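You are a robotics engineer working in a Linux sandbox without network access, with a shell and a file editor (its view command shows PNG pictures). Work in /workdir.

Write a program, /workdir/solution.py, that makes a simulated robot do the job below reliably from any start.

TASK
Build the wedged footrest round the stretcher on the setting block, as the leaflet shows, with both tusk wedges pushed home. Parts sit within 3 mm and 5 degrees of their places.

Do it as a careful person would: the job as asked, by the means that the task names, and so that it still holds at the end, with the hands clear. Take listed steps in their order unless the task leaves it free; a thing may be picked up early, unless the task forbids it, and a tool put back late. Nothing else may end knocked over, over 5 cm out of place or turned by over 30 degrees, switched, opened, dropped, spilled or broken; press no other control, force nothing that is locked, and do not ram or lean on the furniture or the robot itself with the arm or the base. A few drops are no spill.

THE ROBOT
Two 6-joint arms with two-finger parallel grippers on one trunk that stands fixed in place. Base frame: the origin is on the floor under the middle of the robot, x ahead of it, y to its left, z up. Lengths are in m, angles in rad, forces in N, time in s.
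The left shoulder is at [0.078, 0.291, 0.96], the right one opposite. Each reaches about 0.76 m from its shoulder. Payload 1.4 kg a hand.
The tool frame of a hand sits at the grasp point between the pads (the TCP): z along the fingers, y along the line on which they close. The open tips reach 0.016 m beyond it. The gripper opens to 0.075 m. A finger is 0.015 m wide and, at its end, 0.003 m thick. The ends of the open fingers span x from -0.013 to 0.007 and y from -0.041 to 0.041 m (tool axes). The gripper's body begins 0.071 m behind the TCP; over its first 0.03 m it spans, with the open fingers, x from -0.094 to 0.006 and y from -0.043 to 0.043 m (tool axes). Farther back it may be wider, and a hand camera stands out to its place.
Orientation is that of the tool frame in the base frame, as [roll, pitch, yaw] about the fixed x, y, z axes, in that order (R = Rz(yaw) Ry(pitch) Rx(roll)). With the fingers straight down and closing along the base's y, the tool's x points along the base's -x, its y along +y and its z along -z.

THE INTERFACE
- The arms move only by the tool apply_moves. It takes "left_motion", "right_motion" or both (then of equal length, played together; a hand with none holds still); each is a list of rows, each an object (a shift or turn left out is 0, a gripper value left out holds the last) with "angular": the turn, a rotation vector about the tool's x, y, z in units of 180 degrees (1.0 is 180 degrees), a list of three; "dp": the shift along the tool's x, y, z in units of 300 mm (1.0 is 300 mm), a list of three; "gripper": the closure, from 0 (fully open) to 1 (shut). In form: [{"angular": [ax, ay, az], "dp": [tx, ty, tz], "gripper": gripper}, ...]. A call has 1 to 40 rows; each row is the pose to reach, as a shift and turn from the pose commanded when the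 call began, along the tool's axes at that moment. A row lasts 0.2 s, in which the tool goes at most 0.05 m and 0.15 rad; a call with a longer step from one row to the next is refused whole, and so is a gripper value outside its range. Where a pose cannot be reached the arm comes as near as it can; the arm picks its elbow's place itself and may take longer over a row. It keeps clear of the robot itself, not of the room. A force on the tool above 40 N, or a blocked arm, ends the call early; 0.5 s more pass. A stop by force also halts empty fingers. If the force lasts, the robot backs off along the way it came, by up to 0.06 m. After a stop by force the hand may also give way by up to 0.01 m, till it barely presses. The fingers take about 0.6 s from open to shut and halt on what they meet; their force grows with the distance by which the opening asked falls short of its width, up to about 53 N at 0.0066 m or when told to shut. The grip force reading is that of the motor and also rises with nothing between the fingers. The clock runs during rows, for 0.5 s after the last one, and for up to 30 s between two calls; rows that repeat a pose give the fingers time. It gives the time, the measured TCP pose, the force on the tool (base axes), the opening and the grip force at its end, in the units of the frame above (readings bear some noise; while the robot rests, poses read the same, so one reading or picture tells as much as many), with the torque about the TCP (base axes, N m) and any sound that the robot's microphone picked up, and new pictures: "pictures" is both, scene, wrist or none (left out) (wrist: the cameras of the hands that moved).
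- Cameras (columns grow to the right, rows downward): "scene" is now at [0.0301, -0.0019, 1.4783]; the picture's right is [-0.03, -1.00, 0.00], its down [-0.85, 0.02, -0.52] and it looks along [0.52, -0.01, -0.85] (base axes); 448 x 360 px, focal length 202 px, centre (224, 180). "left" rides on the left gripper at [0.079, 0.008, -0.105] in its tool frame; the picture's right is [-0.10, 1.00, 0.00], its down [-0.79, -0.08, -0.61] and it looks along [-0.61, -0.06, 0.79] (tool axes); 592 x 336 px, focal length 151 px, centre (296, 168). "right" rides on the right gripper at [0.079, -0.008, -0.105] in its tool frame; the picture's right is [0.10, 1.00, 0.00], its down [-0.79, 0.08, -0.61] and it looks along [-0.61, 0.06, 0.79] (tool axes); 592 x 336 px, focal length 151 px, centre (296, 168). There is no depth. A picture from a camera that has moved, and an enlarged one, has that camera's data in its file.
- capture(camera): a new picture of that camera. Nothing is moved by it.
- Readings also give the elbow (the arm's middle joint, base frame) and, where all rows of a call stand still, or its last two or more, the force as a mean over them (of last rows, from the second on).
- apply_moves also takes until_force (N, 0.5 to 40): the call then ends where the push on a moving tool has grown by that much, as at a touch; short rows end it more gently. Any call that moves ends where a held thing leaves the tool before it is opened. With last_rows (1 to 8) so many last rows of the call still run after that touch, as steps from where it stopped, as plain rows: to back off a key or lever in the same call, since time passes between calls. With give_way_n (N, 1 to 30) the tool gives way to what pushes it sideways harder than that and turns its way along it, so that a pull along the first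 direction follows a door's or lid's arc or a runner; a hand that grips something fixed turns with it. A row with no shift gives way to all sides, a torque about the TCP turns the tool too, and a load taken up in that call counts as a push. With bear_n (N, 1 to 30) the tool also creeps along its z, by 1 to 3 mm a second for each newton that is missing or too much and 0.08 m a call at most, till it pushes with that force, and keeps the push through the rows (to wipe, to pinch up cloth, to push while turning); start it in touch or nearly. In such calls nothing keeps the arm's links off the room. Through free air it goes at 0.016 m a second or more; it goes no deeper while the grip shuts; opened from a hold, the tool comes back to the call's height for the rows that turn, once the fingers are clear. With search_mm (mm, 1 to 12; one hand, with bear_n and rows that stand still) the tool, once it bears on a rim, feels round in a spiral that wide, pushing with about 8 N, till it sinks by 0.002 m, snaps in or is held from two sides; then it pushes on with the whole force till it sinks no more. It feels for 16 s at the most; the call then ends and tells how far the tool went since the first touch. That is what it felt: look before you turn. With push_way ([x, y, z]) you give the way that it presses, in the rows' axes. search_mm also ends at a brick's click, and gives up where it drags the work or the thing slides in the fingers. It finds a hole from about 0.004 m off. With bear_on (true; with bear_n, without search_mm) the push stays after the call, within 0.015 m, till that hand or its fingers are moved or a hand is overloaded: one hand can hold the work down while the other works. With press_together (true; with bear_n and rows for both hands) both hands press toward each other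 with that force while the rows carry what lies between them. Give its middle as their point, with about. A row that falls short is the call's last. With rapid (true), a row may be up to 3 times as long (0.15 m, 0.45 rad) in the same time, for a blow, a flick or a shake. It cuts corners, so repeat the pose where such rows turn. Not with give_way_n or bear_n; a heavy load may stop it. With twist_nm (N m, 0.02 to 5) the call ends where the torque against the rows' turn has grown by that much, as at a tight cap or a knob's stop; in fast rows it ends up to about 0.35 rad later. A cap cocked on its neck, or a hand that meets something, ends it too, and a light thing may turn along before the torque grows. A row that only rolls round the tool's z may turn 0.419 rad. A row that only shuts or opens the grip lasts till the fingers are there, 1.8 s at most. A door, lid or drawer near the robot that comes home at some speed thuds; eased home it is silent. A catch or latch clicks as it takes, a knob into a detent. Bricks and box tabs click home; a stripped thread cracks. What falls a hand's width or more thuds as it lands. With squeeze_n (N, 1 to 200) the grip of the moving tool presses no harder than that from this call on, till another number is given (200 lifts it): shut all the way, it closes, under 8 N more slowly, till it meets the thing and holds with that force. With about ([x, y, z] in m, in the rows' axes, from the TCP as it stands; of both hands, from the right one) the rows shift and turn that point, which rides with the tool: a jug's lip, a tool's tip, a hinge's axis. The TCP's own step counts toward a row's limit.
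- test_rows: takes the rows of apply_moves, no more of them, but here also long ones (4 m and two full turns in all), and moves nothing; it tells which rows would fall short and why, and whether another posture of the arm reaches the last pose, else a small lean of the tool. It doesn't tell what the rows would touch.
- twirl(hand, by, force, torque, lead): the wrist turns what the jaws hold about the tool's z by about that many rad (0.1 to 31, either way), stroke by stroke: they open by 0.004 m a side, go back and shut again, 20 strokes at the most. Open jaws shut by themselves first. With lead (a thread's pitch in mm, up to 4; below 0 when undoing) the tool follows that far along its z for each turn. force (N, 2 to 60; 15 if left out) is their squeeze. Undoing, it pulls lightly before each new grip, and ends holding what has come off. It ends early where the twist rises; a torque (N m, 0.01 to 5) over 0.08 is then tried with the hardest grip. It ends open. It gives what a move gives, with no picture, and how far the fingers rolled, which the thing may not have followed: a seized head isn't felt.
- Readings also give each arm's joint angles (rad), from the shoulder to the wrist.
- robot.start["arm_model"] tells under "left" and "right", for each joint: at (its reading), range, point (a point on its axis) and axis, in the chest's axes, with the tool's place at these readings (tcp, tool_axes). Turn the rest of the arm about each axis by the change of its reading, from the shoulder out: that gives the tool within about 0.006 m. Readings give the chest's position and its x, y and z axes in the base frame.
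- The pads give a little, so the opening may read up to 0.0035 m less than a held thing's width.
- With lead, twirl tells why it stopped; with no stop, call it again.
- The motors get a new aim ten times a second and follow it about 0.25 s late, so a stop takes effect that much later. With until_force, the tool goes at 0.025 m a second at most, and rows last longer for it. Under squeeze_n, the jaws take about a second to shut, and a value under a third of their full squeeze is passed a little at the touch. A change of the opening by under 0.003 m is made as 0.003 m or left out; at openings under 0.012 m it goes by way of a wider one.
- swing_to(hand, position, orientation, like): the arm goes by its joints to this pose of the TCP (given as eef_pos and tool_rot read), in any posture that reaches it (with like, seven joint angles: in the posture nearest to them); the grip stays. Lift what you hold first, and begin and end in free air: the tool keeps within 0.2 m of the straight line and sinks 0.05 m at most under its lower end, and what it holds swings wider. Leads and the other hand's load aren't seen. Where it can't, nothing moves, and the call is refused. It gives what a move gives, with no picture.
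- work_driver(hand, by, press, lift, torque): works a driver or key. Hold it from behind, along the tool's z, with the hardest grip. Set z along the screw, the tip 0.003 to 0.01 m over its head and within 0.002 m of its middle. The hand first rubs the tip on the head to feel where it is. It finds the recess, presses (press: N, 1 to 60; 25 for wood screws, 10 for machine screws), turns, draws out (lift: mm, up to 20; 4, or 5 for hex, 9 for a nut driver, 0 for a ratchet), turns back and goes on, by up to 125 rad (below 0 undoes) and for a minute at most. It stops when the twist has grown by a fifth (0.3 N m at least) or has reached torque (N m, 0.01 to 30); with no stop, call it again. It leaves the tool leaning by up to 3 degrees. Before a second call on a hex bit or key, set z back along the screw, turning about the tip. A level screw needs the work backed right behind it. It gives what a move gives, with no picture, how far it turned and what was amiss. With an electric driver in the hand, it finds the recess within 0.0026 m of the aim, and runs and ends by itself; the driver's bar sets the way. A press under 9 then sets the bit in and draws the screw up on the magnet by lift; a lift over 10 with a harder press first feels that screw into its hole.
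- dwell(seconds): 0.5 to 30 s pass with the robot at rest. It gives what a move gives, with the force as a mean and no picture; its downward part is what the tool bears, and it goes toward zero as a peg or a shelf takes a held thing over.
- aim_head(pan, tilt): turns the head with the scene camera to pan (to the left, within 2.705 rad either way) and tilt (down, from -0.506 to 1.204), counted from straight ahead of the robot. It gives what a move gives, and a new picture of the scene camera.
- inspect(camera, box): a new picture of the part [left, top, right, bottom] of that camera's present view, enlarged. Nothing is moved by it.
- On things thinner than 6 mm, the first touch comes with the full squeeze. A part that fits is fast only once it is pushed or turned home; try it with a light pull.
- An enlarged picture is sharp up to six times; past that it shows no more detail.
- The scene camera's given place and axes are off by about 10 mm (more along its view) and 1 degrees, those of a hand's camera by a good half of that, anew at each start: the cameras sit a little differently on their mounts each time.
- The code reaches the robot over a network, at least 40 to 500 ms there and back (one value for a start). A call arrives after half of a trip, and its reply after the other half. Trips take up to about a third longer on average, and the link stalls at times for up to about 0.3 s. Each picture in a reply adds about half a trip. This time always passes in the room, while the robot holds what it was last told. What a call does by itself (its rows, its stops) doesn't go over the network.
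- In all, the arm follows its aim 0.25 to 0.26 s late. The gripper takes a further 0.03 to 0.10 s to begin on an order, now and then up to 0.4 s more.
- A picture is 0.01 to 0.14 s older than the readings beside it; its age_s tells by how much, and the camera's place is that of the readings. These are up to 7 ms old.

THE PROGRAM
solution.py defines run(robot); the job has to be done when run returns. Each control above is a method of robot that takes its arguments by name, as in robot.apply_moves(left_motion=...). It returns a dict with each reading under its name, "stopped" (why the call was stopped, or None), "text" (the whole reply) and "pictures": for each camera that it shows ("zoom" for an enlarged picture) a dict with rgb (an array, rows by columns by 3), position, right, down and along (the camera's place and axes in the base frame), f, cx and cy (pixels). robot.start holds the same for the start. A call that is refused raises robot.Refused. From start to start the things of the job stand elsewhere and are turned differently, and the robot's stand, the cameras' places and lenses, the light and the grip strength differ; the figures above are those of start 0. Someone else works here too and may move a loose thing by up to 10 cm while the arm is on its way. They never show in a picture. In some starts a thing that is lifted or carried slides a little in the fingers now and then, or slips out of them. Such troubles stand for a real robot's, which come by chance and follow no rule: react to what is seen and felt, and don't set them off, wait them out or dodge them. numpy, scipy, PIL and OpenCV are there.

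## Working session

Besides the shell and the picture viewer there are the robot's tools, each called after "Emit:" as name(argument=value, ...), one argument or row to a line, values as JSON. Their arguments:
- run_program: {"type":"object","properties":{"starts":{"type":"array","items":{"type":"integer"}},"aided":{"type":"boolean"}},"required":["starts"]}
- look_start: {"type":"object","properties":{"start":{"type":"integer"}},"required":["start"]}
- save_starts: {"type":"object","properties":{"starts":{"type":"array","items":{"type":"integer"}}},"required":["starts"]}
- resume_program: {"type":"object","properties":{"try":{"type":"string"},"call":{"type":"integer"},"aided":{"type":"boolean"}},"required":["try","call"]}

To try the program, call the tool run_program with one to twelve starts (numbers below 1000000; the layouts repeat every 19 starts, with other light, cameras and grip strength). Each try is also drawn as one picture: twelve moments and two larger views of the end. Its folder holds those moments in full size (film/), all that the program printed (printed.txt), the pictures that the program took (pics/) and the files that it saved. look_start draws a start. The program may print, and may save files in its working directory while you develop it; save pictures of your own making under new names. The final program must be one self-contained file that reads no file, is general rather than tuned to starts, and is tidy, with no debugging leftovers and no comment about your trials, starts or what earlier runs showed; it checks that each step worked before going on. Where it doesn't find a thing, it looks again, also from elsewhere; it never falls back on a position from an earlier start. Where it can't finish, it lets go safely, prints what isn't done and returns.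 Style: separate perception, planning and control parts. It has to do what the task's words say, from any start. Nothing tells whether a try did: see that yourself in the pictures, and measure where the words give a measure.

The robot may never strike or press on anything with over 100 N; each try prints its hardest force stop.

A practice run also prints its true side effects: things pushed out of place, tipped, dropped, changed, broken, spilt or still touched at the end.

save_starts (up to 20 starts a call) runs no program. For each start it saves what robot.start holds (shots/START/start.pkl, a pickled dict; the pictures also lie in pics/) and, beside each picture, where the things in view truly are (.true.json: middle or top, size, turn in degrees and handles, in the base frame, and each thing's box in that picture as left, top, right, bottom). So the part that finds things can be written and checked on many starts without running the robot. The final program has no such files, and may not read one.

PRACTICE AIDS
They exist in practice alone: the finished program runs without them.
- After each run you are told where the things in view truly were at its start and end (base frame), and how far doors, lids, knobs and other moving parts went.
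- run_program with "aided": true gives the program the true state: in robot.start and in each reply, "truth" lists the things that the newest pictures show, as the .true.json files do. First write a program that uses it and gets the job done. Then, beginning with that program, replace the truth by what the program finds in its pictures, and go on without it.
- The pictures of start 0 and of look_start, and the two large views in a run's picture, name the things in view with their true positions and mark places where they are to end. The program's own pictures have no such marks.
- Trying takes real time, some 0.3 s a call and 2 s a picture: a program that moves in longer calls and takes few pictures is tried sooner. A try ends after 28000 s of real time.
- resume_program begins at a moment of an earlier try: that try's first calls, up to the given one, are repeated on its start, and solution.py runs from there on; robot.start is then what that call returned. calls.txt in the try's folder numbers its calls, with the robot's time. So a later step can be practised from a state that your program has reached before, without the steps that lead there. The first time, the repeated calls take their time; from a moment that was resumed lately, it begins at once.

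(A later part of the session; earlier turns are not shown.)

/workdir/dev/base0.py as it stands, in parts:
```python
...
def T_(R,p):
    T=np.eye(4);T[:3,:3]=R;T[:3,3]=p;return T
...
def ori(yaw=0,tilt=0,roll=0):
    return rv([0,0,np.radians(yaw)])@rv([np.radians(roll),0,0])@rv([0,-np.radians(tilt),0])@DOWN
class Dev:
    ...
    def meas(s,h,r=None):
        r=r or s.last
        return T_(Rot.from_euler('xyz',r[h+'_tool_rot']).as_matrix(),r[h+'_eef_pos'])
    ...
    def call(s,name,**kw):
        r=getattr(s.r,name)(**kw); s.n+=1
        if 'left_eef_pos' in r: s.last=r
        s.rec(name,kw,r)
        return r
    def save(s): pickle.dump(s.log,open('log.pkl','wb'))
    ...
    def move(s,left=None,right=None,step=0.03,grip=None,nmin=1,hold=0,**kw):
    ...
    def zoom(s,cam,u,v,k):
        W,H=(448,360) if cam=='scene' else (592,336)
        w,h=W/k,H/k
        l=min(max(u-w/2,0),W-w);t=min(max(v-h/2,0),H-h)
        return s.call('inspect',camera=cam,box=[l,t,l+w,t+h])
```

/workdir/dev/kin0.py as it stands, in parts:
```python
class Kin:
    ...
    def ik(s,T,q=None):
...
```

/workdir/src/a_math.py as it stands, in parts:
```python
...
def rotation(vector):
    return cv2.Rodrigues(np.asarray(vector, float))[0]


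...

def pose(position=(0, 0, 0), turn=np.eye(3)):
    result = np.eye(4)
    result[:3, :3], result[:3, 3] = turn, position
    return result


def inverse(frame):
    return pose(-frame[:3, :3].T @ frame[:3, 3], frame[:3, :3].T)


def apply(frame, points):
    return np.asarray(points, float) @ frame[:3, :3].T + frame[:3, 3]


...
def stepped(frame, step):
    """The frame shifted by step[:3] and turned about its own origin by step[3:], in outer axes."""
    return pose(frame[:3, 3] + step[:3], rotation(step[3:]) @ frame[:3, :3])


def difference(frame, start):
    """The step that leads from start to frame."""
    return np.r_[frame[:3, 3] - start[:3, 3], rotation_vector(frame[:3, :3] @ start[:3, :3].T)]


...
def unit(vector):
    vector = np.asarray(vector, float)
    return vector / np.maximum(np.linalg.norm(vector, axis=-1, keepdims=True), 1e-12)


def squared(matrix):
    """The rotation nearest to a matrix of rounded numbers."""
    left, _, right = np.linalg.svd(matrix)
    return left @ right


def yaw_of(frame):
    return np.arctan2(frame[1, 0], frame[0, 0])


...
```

View /workdir/v/a.png

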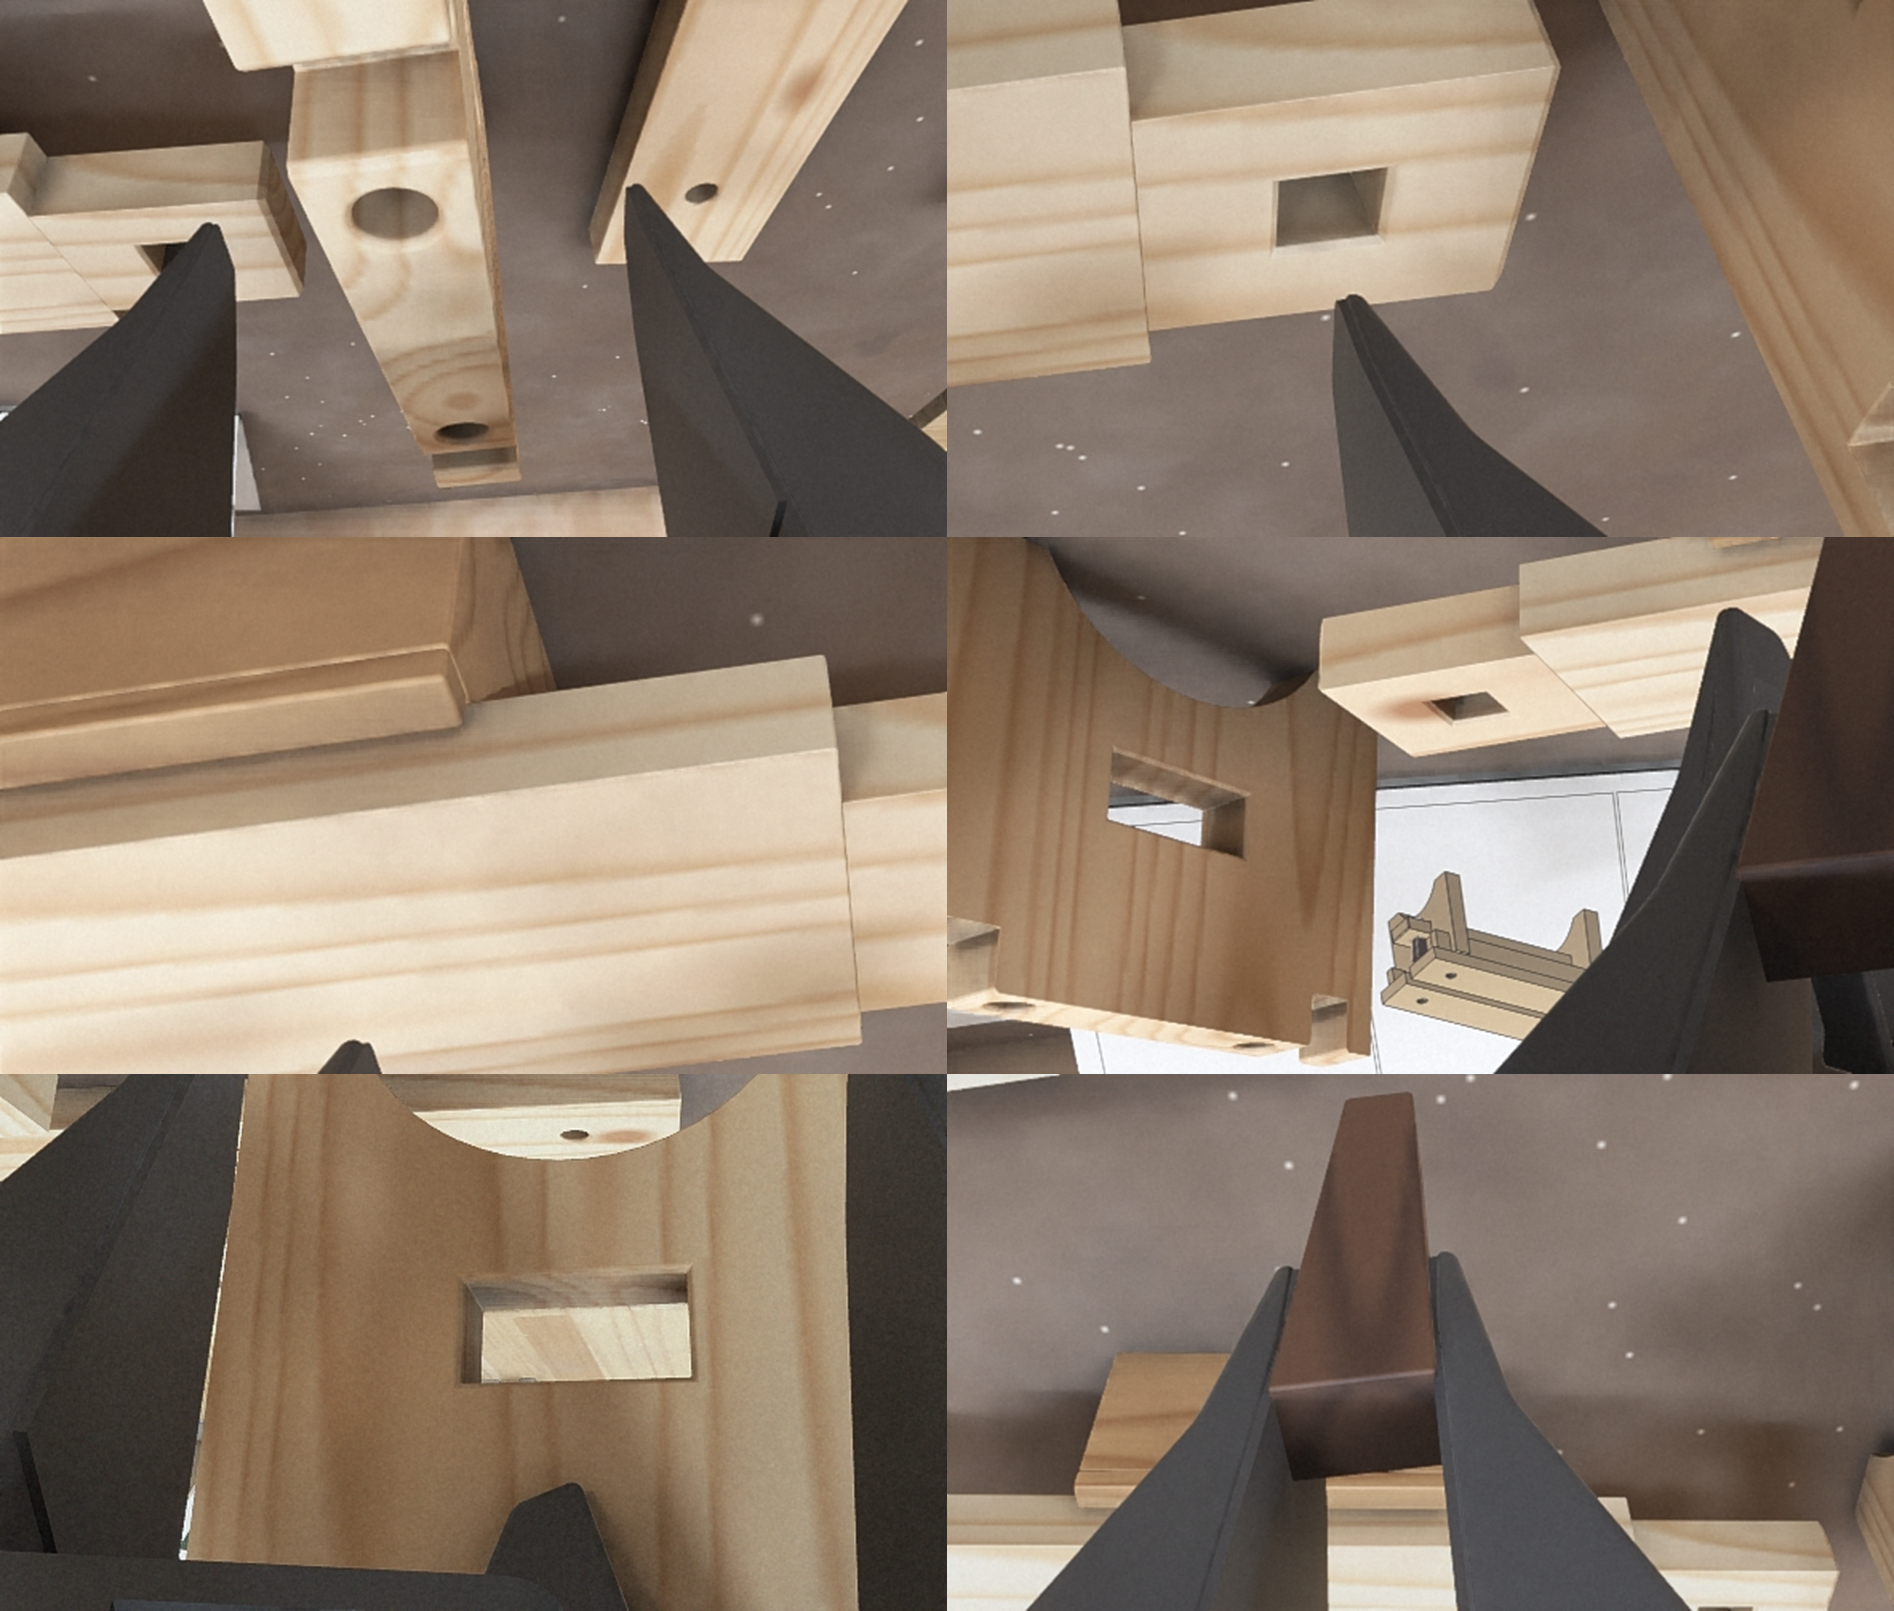

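```bash
cd /workdir/src; cat > b_shape.py <<'EOF'


# ======================================================================================
# Perception: shapes
# ======================================================================================

CREASE, OUTLINE_ONLY, RIM = 0, 1, 2


class Shape:
    """Points along a thing's edges with the two faces that meet there, and convex solids that fill it."""

    SPACING = 0.7 * MM

    def __init__(self):
        self.samples = np.zeros((0, 13))
        self.solids = []
        self.hulls = []

    def add_edge(self, start, end, normal, other_normal, kind=CREASE):
        start, end = np.asarray(start, float), np.asarray(end, float)
        count = max(1, round(np.linalg.norm(end - start) / self.SPACING))
        points = start + np.outer((np.arange(count) + 0.5) / count, end - start)
        common = np.r_[unit(end - start), unit(normal), unit(other_normal), kind]
        self.samples = np.vstack([self.samples, np.hstack([points, np.tile(common, (count, 1))])])

    def add_solid(self, corners):
        hull = ConvexHull(corners)
        self.solids.append(np.unique(hull.equations.round(7), axis=0))
        self.hulls.append(np.asarray(corners, float)[hull.vertices])

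    def add_box(self, xs, ys, zs):
        self.add_solid(np.array(list(itertools.product(xs, ys, zs))) * MM)

    def add_plate(self, outline, axes, half, hole=False, faces=(1, -1)):
        """The edges of a counter-clockwise outline (mm) in axes[0], axes[1], drawn out along axes[2]."""
        first, second, across = axes
        points = (np.outer(np.array(outline)[:, 0], first) + np.outer(np.array(outline)[:, 1], second)) * MM
        ends = np.roll(points, -1, axis=0)
        walls = unit(np.cross(ends - points, np.cross(first, second))) * (-1 if hole else 1)
        for index, (start, end, wall) in enumerate(zip(points, ends, walls)):
            for side in faces:
                lift = side * half * MM * across
                self.add_edge(start + lift, end + lift, side * across, wall, RIM if hole else CREASE)
            before = walls[index - 1]
            if not hole and before @ wall < 0.9 and before @ (end - start) < 0:
                self.add_edge(start - half * MM * across, start + half * MM * across, before, wall)

    def add_convex(self, corners, smooth=0.9):
        """A convex piece; where its faces meet at a flat angle the edge shows only as an outline."""
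        corners = np.asarray(corners, float) * MM
        hull = ConvexHull(corners)
        for face, (triangle, neighbours) in enumerate(zip(hull.simplices, hull.neighbors)):
            for corner, neighbour in enumerate(neighbours):
                normal, other = hull.equations[face, :3], hull.equations[neighbour, :3]
                if neighbour > face and normal @ other < 0.99999:
                    start, end = corners[np.delete(triangle, corner)]
                    self.add_edge(start, end, normal, other, OUTLINE_ONLY if normal @ other > smooth else CREASE)
        self.add_solid(corners)

    def corners(self):
        return np.vstack(self.hulls)


def circle(centre, radius, count=24):
    angles = np.arange(count) * 2 * np.pi / count
    return np.array(centre) + radius * np.c_[np.cos(angles), np.sin(angles)]


def rectangle(xs, ys):
    return [(min(xs), min(ys)), (max(xs), min(ys)), (max(xs), max(ys)), (min(xs), max(ys))]


def mirrored(half):
    """A whole outline from its right half, given from the bottom upward."""
    return half + [(-u, v) for u, v in reversed(half) if u != 0]
EOF
cat > c_parts0.py <<'EOF'
G=dict(leg_w=68,leg_t=10,leg_h=60,notch_in=46,notch_out=59,notch_d=16,notch_c=1.5,hole_y=35,hole_r=5.8,mort_w=21,mort_lo=-11,mort_hi=9,arch_w=38,arch_h=26,
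  sh=90,ten_w=20,ten_end=142,ten_tap=1.0,ten_len=8,slot_lo=108,slot_hi=123,slot_w=7,
  rail_in=89,rail_out=111,rail_d=16,rail_c=1.5,tread_x=100,tread_y=0,tread_r=5.8,
  blk_x=45,blk_y=35,hold_x0=-108.7,hold_x1=114.3,
  w_top=8,w_lo0=-8,w_lo1=1,w_t=6,peg_r=5,peg_c=1.2,str_w=28,tread_w=29,tread_l=140,rail_l=130,rail_t=6,hold_l=135,hold_w=24)
def make_shapes(g):
    S={}
    s=Shape()
    R=(g['arch_w']**2+g['arch_h']**2)/(2*g['arch_h']); a=np.arcsin(g['arch_w']/R)
    arch=[(R*np.sin(t),-60+g['arch_h']-R+R*np.cos(t)) for t in np.linspace(0,a,9)]
    c=g['notch_c'];i=g['notch_in'];o=g['notch_out'];d=60-g['notch_d'];w=g['leg_w']
    s.add_plate(mirrored(arch+[(w,-60),(w,60),(o+c,60),(o,60-c),(o,d),(i,d),(i,60-c),(i-c,60)]),(Y,Z,X),g['leg_t'])
    s.add_plate(rectangle((-g['mort_w'],g['mort_w']),(g['mort_lo'],g['mort_hi'])),(Y,Z,X),g['leg_t'],hole=True)
    for k in(1,-1):
        s.add_plate(circle((0,k*g['hole_y']),g['hole_r']),(X,Y,Z),60,hole=True,faces=(1,))
        s.add_box((-10,10),(k*38.5,k*68),(-60,44)); s.add_box((-10,10),(k*60,k*68),(44,60)); s.add_box((-10,10),(k*22,k*39),(-40,44))
    s.add_box((-10,10),(-45,45),(10,60)); s.add_box((-10,10),(-39,39),(-33,-12))
    S['leg board']=s
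    s=Shape(); w=g['ten_w'];e=g['ten_end'];tp=g['ten_tap'];tl=g['ten_len'];sw=g['str_w']
    s.add_plate(mirrored([(g['sh'],-sw),(g['sh'],-w),(e-tl,-w),(e,-w+tp),(e,w-tp),(e-tl,w),(g['sh'],w),(g['sh'],sw)]),(X,Y,Z),9)
    for k in(1,-1):
        s.add_plate(rectangle((k*g['slot_lo'],k*g['slot_hi']),(-g['slot_w'],g['slot_w'])),(X,Y,Z),9,hole=True,faces=(1,))
    s.add_box((-90,90),(-28,28),(-9,9)); s.add_box((-142,142),(-19,19),(-9,9))
    S['tenoned stretcher']=s
    s=Shape(); i=g['rail_in'];o=g['rail_out'];d=-16+g['rail_d'];c=g['rail_c'];l=g['rail_l']
    s.add_plate(mirrored([(i-c,-16),(i,-16+c),(i,d),(o,d),(o,-16+c),(o+c,-16),(l,-16),(l,16)]),(X,Z,Y),g['rail_t'])
    s.add_box((-130,130),(-6,6),(0,16)); s.add_box((-88,88),(-6,6),(-16,0))
    for k in(1,-1): s.add_box((k*112,k*130),(-6,6),(-16,0))
    S['notched rail']=s
    s=Shape(); s.add_plate(rectangle((-g['tread_l'],g['tread_l']),(-g['tread_w'],g['tread_w'])),(X,Y,Z),9)
    for k in(1,-1): s.add_plate(circle((k*g['tread_x'],g['tread_y']),g['tread_r']),(X,Y,Z),9,hole=True)
    s.add_box((-140,140),(-29,29),(-9,9)); S['tread board']=s
    s=Shape(); s.add_plate(rectangle((-g['hold_l'],g['hold_l']),(-g['hold_w'],g['hold_w'])),(X,Y,Z),9); s.add_box((-135,135),(-24,24),(-9,9)); S['peg holder']=s
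    s=Shape(); s.add_convex([(x,y,z) for x,z in((-g['w_top'],32),(g['w_top'],32),(g['w_lo0'],-32),(g['w_lo1'],-32)) for y in(-g['w_t'],g['w_t'])]); S['tusk wedge']=s
    s=Shape(); r=g['peg_r'];c=g['peg_c']
    s.add_convex([(x,y,k*z) for k in(1,-1) for rr,z in((r,20-c),(r-c,20)) for x,y in circle((0,0),rr,16)],smooth=0.6); S['walnut peg']=s
    return S
EOF
cat > d_fit.py <<'EOF'


# ======================================================================================
# Perception: fitting shapes to the edges in pictures
# ======================================================================================

class Frame:
    """A pose that may ride on another frame and may carry a shape."""

    def __init__(self, local, shape=None, parent=None, name=""):
        self.local, self.shape, self.parent, self.name = np.array(local, float), shape, parent, name

    @property
    def world(self):
        return self.local if self.parent is None else self.parent.world @ self.local

    def attach(self, parent):
        """Ride on another frame from now on, staying where it is."""
        world = self.world
        self.parent, self.local = parent, world if parent is None else inverse(parent.world) @ world

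    def rides_on(self, other):
        return self is other or (self.parent is not None and self.parent.rides_on(other))


def spread(shift, turn, axes=np.eye(3), about=(0, 0, 0)):
    """A frame's uncertainty, as columns of steps: mm along and degrees about the given axes."""
    shifts, turns = axes * np.broadcast_to(shift, 3) * MM, axes * np.broadcast_to(turn, 3) * DEG
    columns = np.block([[shifts, np.cross(about, turns.T).T], [np.zeros((3, 3)), turns]])
    return columns[:, np.abs(columns).sum(axis=0) > 0]


def hidden_by(thing, eye, points, margin=-0.4 * MM):
    """Which of the points the thing's solids hide from the eye."""
    back = inverse(thing.world)
    eye, points = apply(back, eye), apply(back, points)
    hidden = np.zeros(len(points), bool)
    for planes in thing.shape.solids:
        at_eye = planes[:, :3] @ eye + planes[:, 3] - margin
        slope = points @ planes[:, :3].T + planes[:, 3] - margin - at_eye
        crossing = -at_eye / np.where(np.abs(slope) < 1e-12, 1e-12, slope)
        enters = np.where(slope < 0, crossing, 0).max(axis=1)
        leaves = np.where(slope >= 0, crossing, 1).min(axis=1)
        hidden |= np.maximum(enters, 0) < np.minimum(leaves, 1)
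    return hidden


class View:
    """A picture with the frame of the camera that took it."""

    BINS = 8

    def __init__(self, picture, camera, screens=()):
        self.rgb = np.ascontiguousarray(picture["rgb"][..., :3], np.uint8)
        self.focal, self.centre = picture["f"], np.array([picture["cx"], picture["cy"]]) - 0.5
        self.camera, self.screens = camera, list(screens)
        self.size = np.array(self.rgb.shape[1::-1])
        self.tone = cv2.GaussianBlur(np.log(self.rgb.astype(np.float32) + 25), (0, 0), 0.7)
        self.edge_maps = {}

    def project(self, points):
        seen = apply(inverse(self.camera.world), points)
        depth = seen[..., 2]
        return self.centre + self.focal * seen[..., :2] / np.maximum(depth, 1e-3)[..., None], depth

    def contains(self, pixels, depth, border=3):
        return (depth > 0.02) & np.all((pixels > border) & (pixels < self.size - 1 - border), axis=-1)

    def sample(self, image, pixels):
        pixels = np.asarray(pixels, np.float32)
        return cv2.remap(image, pixels[..., 0], pixels[..., 1], cv2.INTER_LINEAR, borderMode=cv2.BORDER_REPLICATE)

    def edge_map(self, reach):
        """For each direction, how near each pixel lies to a sharp edge that runs that way."""
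        if reach not in self.edge_maps:
            along_u, along_v = (cv2.Sobel(self.tone, -1, *order, scale=1 / 8) for order in ((1, 0), (0, 1)))
            uu, vv, uv = (along_u ** 2).sum(2), (along_v ** 2).sum(2), (along_u * along_v).sum(2)
            strength = np.sqrt(uu + vv)
            strength = strength ** 2 / (strength ** 2 + 0.06 ** 2)
            norm = np.hypot(uu - vv, 2 * uv) + 1e-9
            maps = []
            for angle in np.arange(self.BINS) * 2 * np.pi / self.BINS:
                match = (np.cos(angle) * (uu - vv) + np.sin(angle) * 2 * uv) / norm
                sharp = (strength * np.maximum(match, 0) ** 4).astype(np.float32)
                wide = cv2.dilate(sharp, np.ones((2 * (reach // 2) + 1,) * 2, np.uint8))
                maps.append(cv2.GaussianBlur(wide, (0, 0), max(0.6, reach / 2)))
            self.edge_maps[reach] = np.array(maps)
        return self.edge_maps[reach]

    def edges_of(self, thing, others, pitch):
        """The thing's edge points that show here, about pitch pixels apart, as rows of Shape.samples."""
        world, eye = thing.world, self.camera.world[:3, 3]
        samples = thing.shape.samples
        sight = unit(apply(inverse(world), eye) - samples[:, :3])
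        facing = np.c_[(sight * samples[:, 6:9]).sum(1), (sight * samples[:, 9:12]).sum(1)]
        shown = np.where(samples[:, 12] == OUTLINE_ONLY, facing.prod(axis=1) < 0, facing.max(axis=1) > 0.06)
        shown &= (samples[:, 12] != RIM) | (facing[:, 0] > 0.15)
        samples = samples[shown]
        points = apply(world, samples[:, :3])
        pixels, depth = self.project(points)
        ahead, _ = self.project(points + samples[:, 3:6] @ world[:3, :3].T * Shape.SPACING)
        length = np.linalg.norm(ahead - pixels, axis=1) * self.contains(pixels, depth)
        length *= np.where(samples[:, 12] == RIM, 2, 1)
        count = np.floor(np.cumsum(length) / pitch)
        chosen = np.diff(count, prepend=0) > 0
        samples, points = samples[chosen], points[chosen]
        for other in [*others, *self.screens]:
            if len(points) and other.shape is not None:
                margin = 1.0 * MM if other in self.screens and other is not thing else -0.4 * MM
                clear = ~hidden_by(other, eye, points, margin)
                samples, points = samples[clear], points[clear]
        return samples


class Edges:
    """Some edge points of one thing in one view, and the picture's edges found near them."""

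    def __init__(self, view, thing, samples):
        self.view, self.thing, self.samples = view, thing, samples
        self.locate()

    def locate(self):
        world = self.thing.world
        self.points = apply(world, self.samples[:, :3])
        self.pixels, self.depth = self.view.project(self.points)
        camera = self.view.camera.world[:3, :3]
        ratio = (self.pixels - self.view.centre) / self.view.focal
        scale = self.view.focal / np.maximum(self.depth, 0.01)
        self.gain = (camera.T[None, :2] - ratio[:, :, None] * camera[:, 2]) * scale[:, None, None]
        along = unit(np.einsum("nij,nj->ni", self.gain, self.samples[:, 3:6] @ world[:3, :3].T))
        self.across = np.c_[-along[:, 1], along[:, 0]]

    def jacobian(self, unknowns):
        """How the pixels move with each unknown."""
        blocks = []
        for frame, columns in unknowns.items():
            sign = int(self.thing.rides_on(frame)) - int(self.view.camera.rides_on(frame))
            axes = np.eye(3) if frame.parent is None else frame.parent.world[:3, :3]
            lever = np.cross((self.points - frame.world[:3, 3])[:, None], self.gain)
            blocks.append(sign * (self.gain @ axes @ columns[:3] + lever @ axes @ columns[3:]))
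        return np.concatenate(blocks, axis=2)

    def search(self, reach, count=3):
        """Find the strongest steps in tone across each edge point, within reach pixels."""
        offsets = np.arange(-reach - 2, reach + 3)
        line = self.pixels[:, None] + offsets[:, None] * self.across[:, None]
        along = np.c_[self.across[:, 1], -self.across[:, 0]][:, None]
        tone = sum(self.view.sample(self.view.tone, line + side * along) for side in (-1.5, 0, 1.5)) / 3
        slope = (tone[:, 2:] - tone[:, :-2]) / 2
        strength = np.linalg.norm(slope, axis=2)
        inward = np.einsum("nij,nj->ni", self.gain, self.samples[:, 9:12] @ self.thing.world[:3, :3].T)
        darker = slope.sum(axis=2) * np.sign((inward * self.across).sum(axis=1))[:, None] < 0
        strength *= np.where((self.samples[:, 12:] == RIM) & ~darker, 0.3, 1)
        before, middle, after = strength[:, :-2], strength[:, 1:-1], strength[:, 2:]
        peaks = np.where((middle >= before) & (middle > after), middle, 0)
        best = np.argsort(-peaks, axis=1)[:, :count]
        pick = lambda table: np.take_along_axis(table, best, axis=1)
        fine = 0.5 * (pick(after) - pick(before)) / np.maximum(2 * pick(middle) - pick(before) - pick(after), 1e-6)
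        self.found = best - reach + np.clip(fine, -0.5, 0.5) + (self.pixels * self.across).sum(axis=1)[:, None]
        self.trust = pick(peaks) ** 2 / (pick(peaks) ** 2 + 0.04 ** 2)
        self.normal = self.across

    def misses(self, width):
        """For each point: how far off the matching edge lies, and the weight of that match."""
        gaps = self.found - (self.pixels * self.normal).sum(axis=1)[:, None]
        weights = self.trust * np.exp(-0.5 * (gaps / width) ** 2)
        total = weights.sum(axis=1)
        return (weights * gaps).sum(axis=1) / (total + 1e-9), total / (total + 0.25)


class Fit:
    """Moves the unknown frames, each within its spread, until the things' edges lie on the pictures' edges."""

    PIXEL_NOISE = 1.5

    def __init__(self, views, things, unknowns, others=(), pitch=6):
        self.views, self.things, self.unknowns, self.pitch = views, list(things), unknowns, pitch
        self.others = self.things + [other for other in others if other not in self.things]
        self.starts = {frame: frame.local.copy() for frame in unknowns}
        self.state = np.zeros(sum(columns.shape[1] for columns in unknowns.values()))
        self.covariance = np.eye(len(self.state))
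        self.edges = []

    def part_of(self, frame):
        first = 0
        for other, columns in self.unknowns.items():
            if other is frame:
                return slice(first, first + columns.shape[1])
            first += columns.shape[1]

    def set(self, state):
        self.state = state
        for frame, columns in self.unknowns.items():
            frame.local = stepped(self.starts[frame], columns @ state[self.part_of(frame)])

    def undo(self):
        self.set(np.zeros_like(self.state))

    def gather(self, pitch):
        pairs = ((view, thing, view.edges_of(thing, self.others, pitch)) for view in self.views for thing in self.things)
        self.edges = [Edges(*pair) for pair in pairs if len(pair[2])]
        return bool(self.edges)

    def explore(self, reaches=(9, 6, 4, 3, 2), count=1500):
        """A wide search: draw many poses, keep those that meet most edges, and narrow down round them."""
        random = np.random.default_rng(0)
        scatter = 1.2 * np.eye(len(self.state))
        for reach in reaches:
            if not self.gather(self.pitch * 1.5):
                break
            thinning = max(1, sum(len(edges.samples) for edges in self.edges) // 350)
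            steps = random.standard_normal((count, len(self.state))) @ scatter.T
            steps[0] = 0
            score, total = np.zeros(count), 0
            for edges in self.edges:
                gain = edges.jacobian(self.unknowns)[::thinning].astype(np.float32)
                pixels = edges.pixels[::thinning, :, None] + gain @ steps.T.astype(np.float32) + 0.5
                u, v = (np.clip(pixels[:, axis], 0, edges.view.size[axis] - 1).astype(int) for axis in (0, 1))
                angle = np.arctan2(edges.across[::thinning, 1], edges.across[::thinning, 0])
                bins = np.round(angle / np.pi * View.BINS).astype(int) % View.BINS
                score += edges.view.edge_map(reach)[bins[:, None], v, u].sum(axis=0)
                total += len(gain)
            score = score / total - 0.004 * ((self.state + steps) ** 2).sum(axis=1)
            best = steps[np.argsort(-score)[:count // 50]]
            scatter = np.linalg.cholesky(1.5 * np.cov(best.T, ddof=0).reshape(scatter.shape) + 0.02 * scatter @ scatter.T)
            self.set(self.state + best[:3].mean(axis=0))
        return self

    def refine(self, reaches=(8, 4, 3)):
        for reach in reaches:
            if not self.gather(self.pitch):
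                break
            for edges in self.edges:
                edges.search(reach)
            for width in np.geomspace(reach / 2, max(0.9, reach / 5), 4):
                normal, pull = np.eye(len(self.state)), -self.state
                for edges in self.edges:
                    gain = np.einsum("ni,nik->nk", edges.normal, edges.jacobian(self.unknowns))
                    gaps, weights = edges.misses(width)
                    weighted = gain.T * weights / max(self.PIXEL_NOISE, width) ** 2
                    normal, pull = normal + weighted @ gain, pull + weighted @ gaps
                self.covariance = np.linalg.inv(normal)
                self.set(self.state + self.covariance @ pull)
                for edges in self.edges:
                    edges.locate()
        return self

    def support(self, thing=None):
        """The share of edge points that lie on a picture's edge, and how many points there are."""
        weights = [edges.misses(1.2)[1] for edges in self.edges if thing in (None, edges.thing)]
        weights = np.concatenate(weights) if weights else np.zeros(0)
        return (float(np.mean(weights > 0.45)) if len(weights) else 0.0), len(weights)

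    def doubt(self, frame):
        """The standard deviations of the frame's shift (m) and turn (rad) that are left."""
        columns, part = self.unknowns[frame], self.part_of(frame)
        return np.sqrt(np.diag(columns @ self.covariance[part, part] @ columns.T))
EOF
cat > /workdir/dev/vt.py <<'EOF'
import json,sys,glob,pickle,time
for f in('a_math','b_shape','c_parts0','d_fit'): exec(open(f'/workdir/src/{f}.py').read())
np.set_printoptions(precision=4, suppress=True, linewidth=160)
def load(path):
    d=json.load(open(path.replace('.png','.json')))
    d['rgb']=cv2.imread(path)[...,::-1].copy()
    d['T']=pose(d['position'],squared(np.array([d['right'],d['down'],d['along']]).T))
    return d
def truth_things(truth,S):
    return [Frame(pose(t['centre'],rotation(Z*t['yaw']*DEG)),S[t['name']],name=t['name']) for t in truth if t['name'] in S]
def overlay(fit,view,scale=1.5):
    im=cv2.resize(view.rgb[...,::-1],None,fx=scale,fy=scale,interpolation=cv2.INTER_CUBIC)
    for e in fit.edges:
        if e.view is view:
            w=e.misses(1.2)[1] if hasattr(e,'found') else np.zeros(len(e.pixels))
            for p,ww in zip(e.pixels,w):
                q=((p+0.5)*scale-0.5)*16
                cv2.circle(im,(int(q[0]),int(q[1])),18,(0,200,0) if ww>0.45 else (255,0,255),-1,cv2.LINE_AA,4)
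    return im
def sheet(ims,path,cols=2):
    h=max(i.shape[0] for i in ims);w=max(i.shape[1] for i in ims);rows=(len(ims)+cols-1)//cols
    M=np.zeros((h*rows,w*cols,3),np.uint8)
    for k,i in enumerate(ims): M[(k//cols)*h:(k//cols)*h+i.shape[0],(k%cols)*w:(k%cols)*w+i.shape[1]]=i
    cv2.imwrite(path,M)
EOF
cd /workdir/dev; cat > t3.py <<'EOF'
exec(open('vt.py').read())
S=make_shapes(G)
tr=json.load(open('../shots/0/pics/000_scene.true.json'))['things']
th=truth_things(tr,S)
R='../runs/003_start0/pics/'
d0=load(R+'002_scene.png'); cam=Frame(d0['T'])
v0=View(d0,cam)
t0=time.time()
f=Fit([v0],th,{cam:spread(12,1.2)},pitch=3).explore((4,3,2,1)).refine((3,2,2))
print(time.time()-t0,f.support(),difference(cam.local,d0['T']))
vs=[View(load(R+f'00{i}_zoom.png'),cam) for i in range(3,9)]
un={cam:spread(12,1.2)}
for t in th: un[t]=spread((.5,.5,0),(0,0,.5))
f=Fit(vs,th,un).refine((10,6,4,3))
print(time.time()-t0,f.support(),difference(cam.local,d0['T']))
for t in th: print(t.name,t.local[:3,3],yaw_of(t.local)/DEG,f.support(t))
sheet([overlay(f,v) for v in vs],'../v/a.png',3)
EOF
python3 t3.py
```

```text
0.36088109016418457 (0.9583333333333334, 672) [ 0.0036  0.0018  0.0025  0.033  -0.0115  0.0106]
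1.2934284210205078 (0.9807449494949495, 3168) [ 0.0031  0.0023  0.0031  0.0334 -0.0124  0.0092]
leg board [0.5121 0.1806 0.8   ] -85.88196021448044 (0.9447415329768271, 561)
tusk wedge [0.3947 0.0275 0.777 ] -81.05913367940218 (0.984375, 64)
notched rail [ 0.507  -0.3021  0.756 ] 3.878806963725957 (0.99581589958159, 239)
tread board [0.5032 0.2774 0.749 ] -5.058168517289376 (0.9973333333333333, 375)
leg board [ 0.6003 -0.2324  0.8   ] -73.93035917707627 (0.9724770642201835, 436)
tusk wedge [ 0.4303 -0.1941  0.777 ] -81.01956154999567 (0.971830985915493, 71)
notched rail [ 0.4991 -0.4231  0.756 ] 148.47127535684623 (0.9710982658959537, 173)
tread board [0.4912 0.4146 0.749 ] -4.41240848060721 (1.0, 252)
walnut peg [ 0.401  -0.0152  0.766 ] -80.99763128685287 (1.0, 19)
walnut peg [ 0.4088 -0.0589  0.766 ] -81.00017507495217 (1.0, 16)
walnut peg [ 0.4157 -0.1022  0.766 ] -81.00287844777083 (1.0, 18)
walnut peg [ 0.4227 -0.1455  0.766 ] -80.99848583682001 (1.0, 27)
tenoned stretcher [ 0.5511 -0.      0.799 ] -89.99603916610099 (0.9862306368330465, 581)
peg holder [ 0.4119 -0.0804  0.749 ] -80.7889889387962 (1.0, 336)
```

View /workdir/v/a.png

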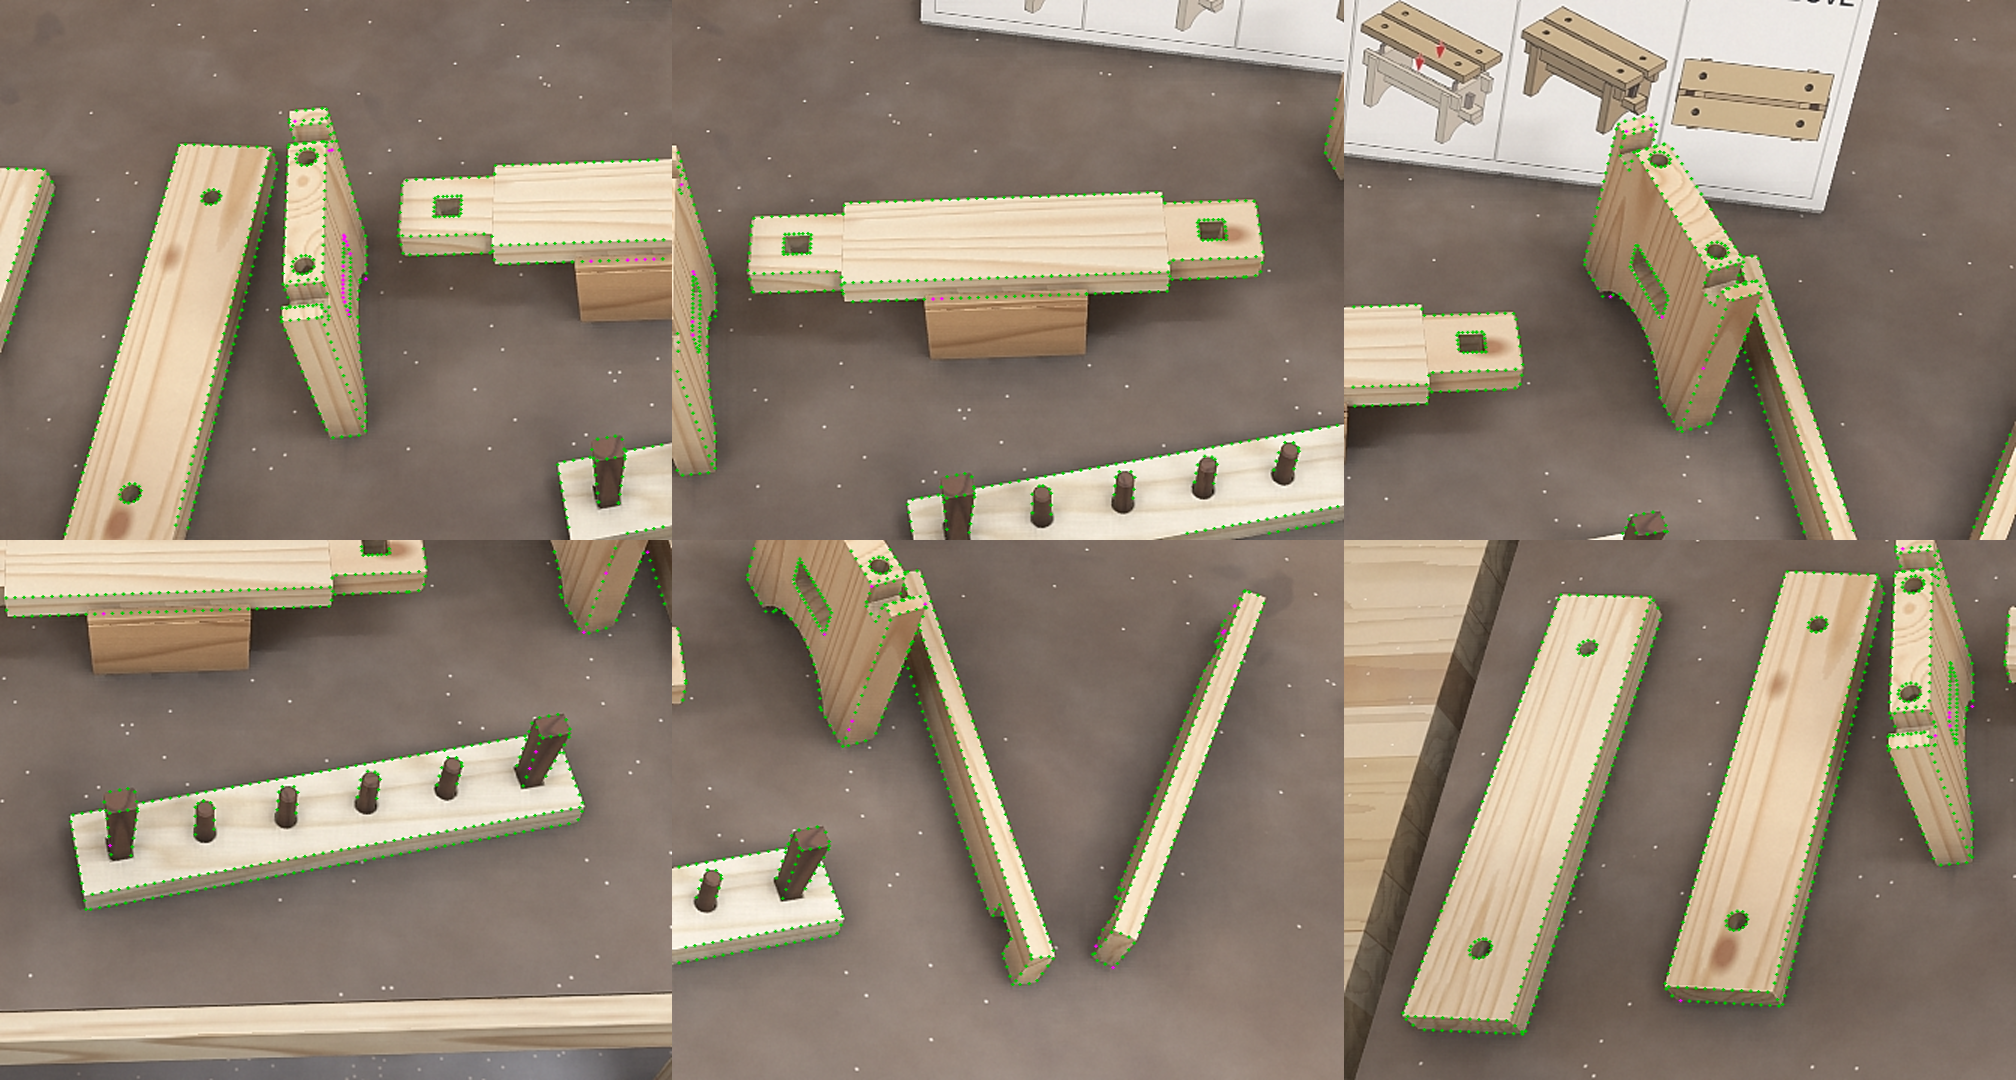

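```bash
cd /workdir/dev; cat > help0.py <<'EOF'
def proj(p,P):
    v=np.asarray(P)-p['position']
    z=v@p['along']; return p['cx']+p['f']*(v@p['right'])/z, p['cy']+p['f']*(v@p['down'])/z
class H:
    def __init__(s,robot):
        s.d=Dev(robot); s.K={h:Kin(robot.start,h) for h in('left','right')}
    def go(s,h,p,yaw,tilt,**kw):
        T=T_(ori(yaw,tilt),p); e=s.K[h].ik(T)[1]
        if e>1e-3: print('UNREACH',h,p,e)
        r=s.d.move(**{h:T},**kw)
        if 'out of reach' in r['text'] or r['stopped']:
            print('   SHORT',[l for l in r['text'].split('\n') if 'reach' in l]); s.d.cmd[h]=s.d.meas(h)
        return r
    def grip(s,h,g,**kw): return s.d.move(**{h:s.d.cmd[h]},grip=g,hold=3,**kw)
    def tr(s,r,name):
        for t in r['truth']:
            if t['name']==name: print('   truth',t)
    def look(s,cam,pts,k):
        r=s.d.call('capture',camera=cam); p=r['pictures'][cam]
        for P in pts:
            u,v=proj(p,P); s.d.zoom(cam,u,v,k)
        return r
EOF
cat > e3.py <<'EOF'
def run(robot):
    h=H(robot); d=h.d; go,grip,tr,look=h.go,h.grip,h.tr,h.look
    try:
        # fingers
        go('right',[0.27,-0.3,0.98],0,0)
        go('left',[0.42,0.42,0.80],0,0)
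        for hand in('left','right'):
            for g in(0,0.5,1):
                grip(hand,g); d.call('capture',camera=hand); d.zoom(hand,296,200,2); d.zoom(hand,296,165,5)
        go('left',[0.42,0.42,0.95],0,0)
        go('left',[0.33,0.14,0.90],0,0,grip=0.0)
        go('right',[0.33,-0.03,0.93],70,40)
        look('right',[[0.36,0.10,0.94]],3); look('right',[[0.33,0.10,0.905]],6)
        go('left',[0.33,0.14,0.90],-45,0)
        look('right',[[0.34,0.10,0.94]],3)
        go('left',[0.33,0.14,0.90],45,0)
        look('right',[[0.34,0.14,0.94]],3)
        go('right',[0.30,-0.15,0.95],60,20)
        # wedge
        go('left',[0.395,0.027,0.88],9,0,grip=0.5)
        go('left',[0.395,0.027,0.812],9,0,step=0.01)
        grip('left',1.0)
        go('left',[0.395,0.027,0.9],9,0)
        go('left',[0.34,0.12,0.92],0,0)
        go('right',[0.33,-0.03,0.92],70,40)
        r=look('right',[[0.34,0.12,0.885]],6); tr(r,'tusk wedge')
        go('left',[0.34,0.12,0.92],-70,0)
        r=look('right',[[0.34,0.12,0.885]],6); tr(r,'tusk wedge')
        look('left',[[0.34,0.12,0.895]],6)
        go('right',[0.30,-0.15,0.95],60,20)
        go('left',[0.30,0.1,0.80],0,0); grip('left',0.3)
        go('left',[0.30,0.1,0.95],0,0,grip=0)
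        # tread
        go('left',[0.503,0.277,0.90],-5,10)
        go('left',[0.503,0.277,0.757],-5,10,step=0.015)
        look('left',[[0.41,0.285,0.758]],5)
        r=grip('left',1.0,pictures='wrist');tr(r,'tread board')
        r=go('left',[0.503,0.277,0.95],-5,10,pictures='wrist');tr(r,'tread board')
        r=go('left',[0.40,0.14,1.0],0,10,pictures='wrist');tr(r,'tread board')
        go('right',[0.28,0.0,0.88],70,45)
        r=look('right',[[0.30,0.14,0.975]],6); tr(r,'tread board')
        go('right',[0.30,-0.15,0.95],60,20)
        go('left',[0.503,0.277,0.95],-5,10)
        go('left',[0.503,0.277,0.757],-5,10,step=0.015); grip('left',0)
        go('left',[0.45,0.277,0.95],-5,10)
        # leg from the side
        go('left',[0.45,0.277,0.95],-50,30,grip=1.0)
        go('left',[0.46,0.27,0.87],-60,40)
        look('left',[[0.46,0.19,0.85],[0.512,0.19,0.80]],5)
        go('left',[0.45,0.277,0.95],-50,30)
        # rail
        go('right',[0.40,-0.25,0.95],0,10,grip=0.4)
        go('right',[0.47,-0.305,0.90],4,10)
        go('right',[0.47,-0.305,0.765],4,10,step=0.015)
        r=grip('right',1.0,pictures='wrist');tr(r,'notched rail')
        r=go('right',[0.47,-0.305,0.95],4,10,pictures='wrist');tr(r,'notched rail')
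        r=go('right',[0.38,-0.1,0.93],0,10,pictures='wrist');tr(r,'notched rail')
        go('left',[0.30,0.1,0.95],-70,40)
        go('left',[0.30,0.02,0.94],-70,40)
        r=look('left',[[0.317,-0.1,0.92]],6); tr(r,'notched rail')
        go('left',[0.30,0.02,0.89],-70,40)
        r=look('left',[[0.317,-0.1,0.92]],6); tr(r,'notched rail')
        # block
        go('left',[0.35,0.1,0.92],-20,30)
        go('right',[0.40,-0.3,0.95],0,10)
        go('left',[0.48,0.05,0.85],-20,40)
        look('left',[[0.52,0.03,0.78],[0.551,0.115,0.808]],5)
        go('left',[0.35,0.15,0.92],0,10)
        # pressing on the table
        go('left',[0.33,0.2,0.80],0,0)
        for z in(0.765,0.755,0.745,0.735,0.72,0.70,0.68,0.70,0.73,0.78):
            r=go('left',[0.33,0.2,z],0,0,hold=3,step=0.01); print(r['left_wrist_torque'])
        r=go('left',[0.33,0.2,0.765],0,0,hold=3,step=0.01)
        r=d.call('apply_moves',left_motion=[{}]*30,bear_n=15); print(r['text'])
        r=d.call('dwell',seconds=0.5); print(r['text'])
        r=d.call('apply_moves',left_motion=[{'dp':[0,0,-0.01*i]} for i in range(1,15)]); print(r['text'])
    finally:
        d.save()
EOF
cat base0.py kin0.py help0.py e3.py > ../solution.py
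```

```text
(no output)
```

Emit:
run_program(
  starts=[0],
  aided=true,
)

```text
start 0: the program ran to its end; ended at 154 s after 113 calls; force stops 3, the hardest at 48 N; side effects: none; picture: runs/005_start0/film.png
truly, at the start (base frame, m): leg board middle [0.512, 0.18, 0.8], turned -86.0 degrees; tusk wedge middle [0.395, 0.027, 0.777], turned -81.0 degrees; notched rail middle [0.507, -0.302, 0.756], turned 4.0 degrees; tread board middle [0.503, 0.277, 0.749], turned -5.0 degrees; leg board middle [0.6, -0.232, 0.8], turned -74.0 degrees; tusk wedge middle [0.43, -0.194, 0.777], turned -81.0 degrees; notched rail middle [0.499, -0.423, 0.756], turned 148.0 degrees; tread board middle [0.491, 0.414, 0.749], turned -4.0 degrees; walnut peg middle [0.401, -0.015, 0.766], turned -81.0 degrees; walnut peg middle [0.409, -0.059, 0.766], turned -81.0 degrees; walnut peg middle [0.416, -0.102, 0.766], turned -81.0 degrees; walnut peg middle [0.423, -0.145, 0.766], turned -81.0 degrees; star knob middle [0.446, -0.56, 0.752], turned 90.0 degrees; tenoned stretcher middle [0.551, 0.0, 0.799], turned -90.0 degrees; peg holder middle [0.412, -0.08, 0.749], turned -81.0 degrees; star knob middle [0.526, -0.56, 0.752], turned 90.0 degrees
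truly, at the end (base frame, m): leg board middle [0.512, 0.18, 0.8], turned -86.0 degrees; tusk wedge middle [0.3, 0.073, 0.744], turned -92.0 degrees; notched rail middle [0.507, -0.301, 0.756], turned 4.0 degrees; tread board middle [0.502, 0.278, 0.749], turned -5.0 degrees; leg board middle [0.65, -0.283, 0.778], turned -177.0 degrees; tusk wedge middle [0.43, -0.193, 0.777], turned -81.0 degrees; notched rail middle [0.499, -0.423, 0.756], turned 148.0 degrees; tread board middle [0.491, 0.414, 0.749], turned -4.0 degrees; walnut peg middle [0.401, -0.014, 0.766], turned -81.0 degrees; walnut peg middle [0.408, -0.058, 0.766], turned -81.0 degrees; walnut peg middle [0.415, -0.101, 0.766], turned -81.0 degrees; walnut peg middle [0.422, -0.145, 0.766], turned -81.0 degrees; peg holder middle [0.411, -0.08, 0.749], turned -81.0 degrees; tenoned stretcher middle [0.551, 0.0, 0.799], turned -90.0 degrees; star knob middle [0.446, -0.56, 0.752], turned 90.0 degrees; star knob middle [0.526, -0.56, 0.752], turned 90.0 degrees
e: [0.0, 0.08, -0.01]
left_grip_width: 0.0
left_grasp_force: 0.1
left_joint angles: [0.311, 0.564, 0.0, 2.084, 0.463, 1.566, 0.311]
left_elbow: [0.213, 0.2512, 1.1831]
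right_eef_pos: [0.4041, -0.2989, 0.9497]
right_tool_rot: [-3.136, 0.18, 3.14]
right_wrist_force: [-0.6, 1.0, -0.3]
right_mean force: [-0.16, -0.06, -0.12]
right_wrist_torque: [0.0, 0.0, -0.03]
right_grip_width: 0.0
right_grasp_force: 40.8
right_joint angles: [0.005, 0.279, 0.0, 1.609, 1.073, 1.576, 0.007]
right_elbow: [0.153, -0.299, 1.2139]
left joints allow a turn about the tool's z of: [2.443, -1.745]
chest position: [-0.0002, -0.0001, 0.9602]
chest axes: [[1.0, 0.0, 0.0002], [0.0, 1.0, 0.0001], [-0.0002, -0.0001, 1.0]]
head pan, tilt: [-0.026, 1.023]
stops so far: 3, the hardest at 48 N
clock: 150.1
left_eef_pos: [0.3378, 0.196, 0.7545]
left_tool_rot: [-3.127, 0.029, -3.141]
left_wrist_force: [-1.3, -0.1, 17.4]
left_mean force: [-1.36, 0.6, 16.52]
left_wrist_torque: [0.02, 0.07, -0.01]
left_grip_width: 0.0
left_grasp_force: 0.1
left_joint angles: [0.311, 0.564, 0.0, 2.084, 0.463, 1.566, 0.311]
left_elbow: [0.213, 0.2512, 1.1831]
right_eef_pos: [0.4041, -0.2989, 0.9498]
right_tool_rot: [-3.136, 0.18, 3.14]
right_wrist_force: [-0.6, 0.2, 0.7]
right_mean force: [0.01, 0.14, -0.03]
right_wrist_torque: [0.03, -0.01, -0.01]
right_grip_width: 0.0
right_grasp_force: 40.7
right_joint angles: [0.005, 0.279, 0.0, 1.609, 1.073, 1.576, 0.007]
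right_elbow: [0.153, -0.299, 1.2139]
chest position: [-0.0002, -0.0001, 0.9602]
chest axes: [[1.0, 0.0, 0.0002], [0.0, 1.0, 0.0001], [-0.0002, -0.0001, 1.0]]
head pan, tilt: [-0.026, 1.023]
stops so far: 3, the hardest at 48 N
clock: 153.6
left_eef_pos: [0.3343, 0.1966, 0.7723]
left_tool_rot: [-3.127, 0.028, 3.14]
left_wrist_force: [0.0, 0.3, -1.3]
left_wrist_torque: [-0.04, -0.03, -0.01]
left_grip_width: 0.0
left_grasp_force: 0.1
left_joint angles: [0.312, 0.504, 0.0, 2.086, 0.52, 1.566, 0.311]
left_elbow: [0.201, 0.2552, 1.1911]
right_eef_pos: [0.4041, -0.2988, 0.9498]
right_tool_rot: [-3.136, 0.18, 3.14]
right_wrist_force: [-0.3, 0.0, -0.5]
right_wrist_torque: [-0.04, -0.05, -0.02]
right_grip_width: 0.0
right_grasp_force: 40.9
right_joint angles: [0.005, 0.279, 0.0, 1.609, 1.073, 1.576, 0.007]
right_elbow: [0.153, -0.299, 1.2139]
left joints allow a turn about the tool's z of: [2.443, -1.745]
chest position: [-0.0, 0.0, 0.9602]
chest axes: [[1.0, 0.0, 0.0], [0.0, 1.0, 0.0], [0.0, 0.0, 1.0]]
head pan, tilt: [-0.026, 1.023]
stops so far: 3, the hardest at 48 N
```

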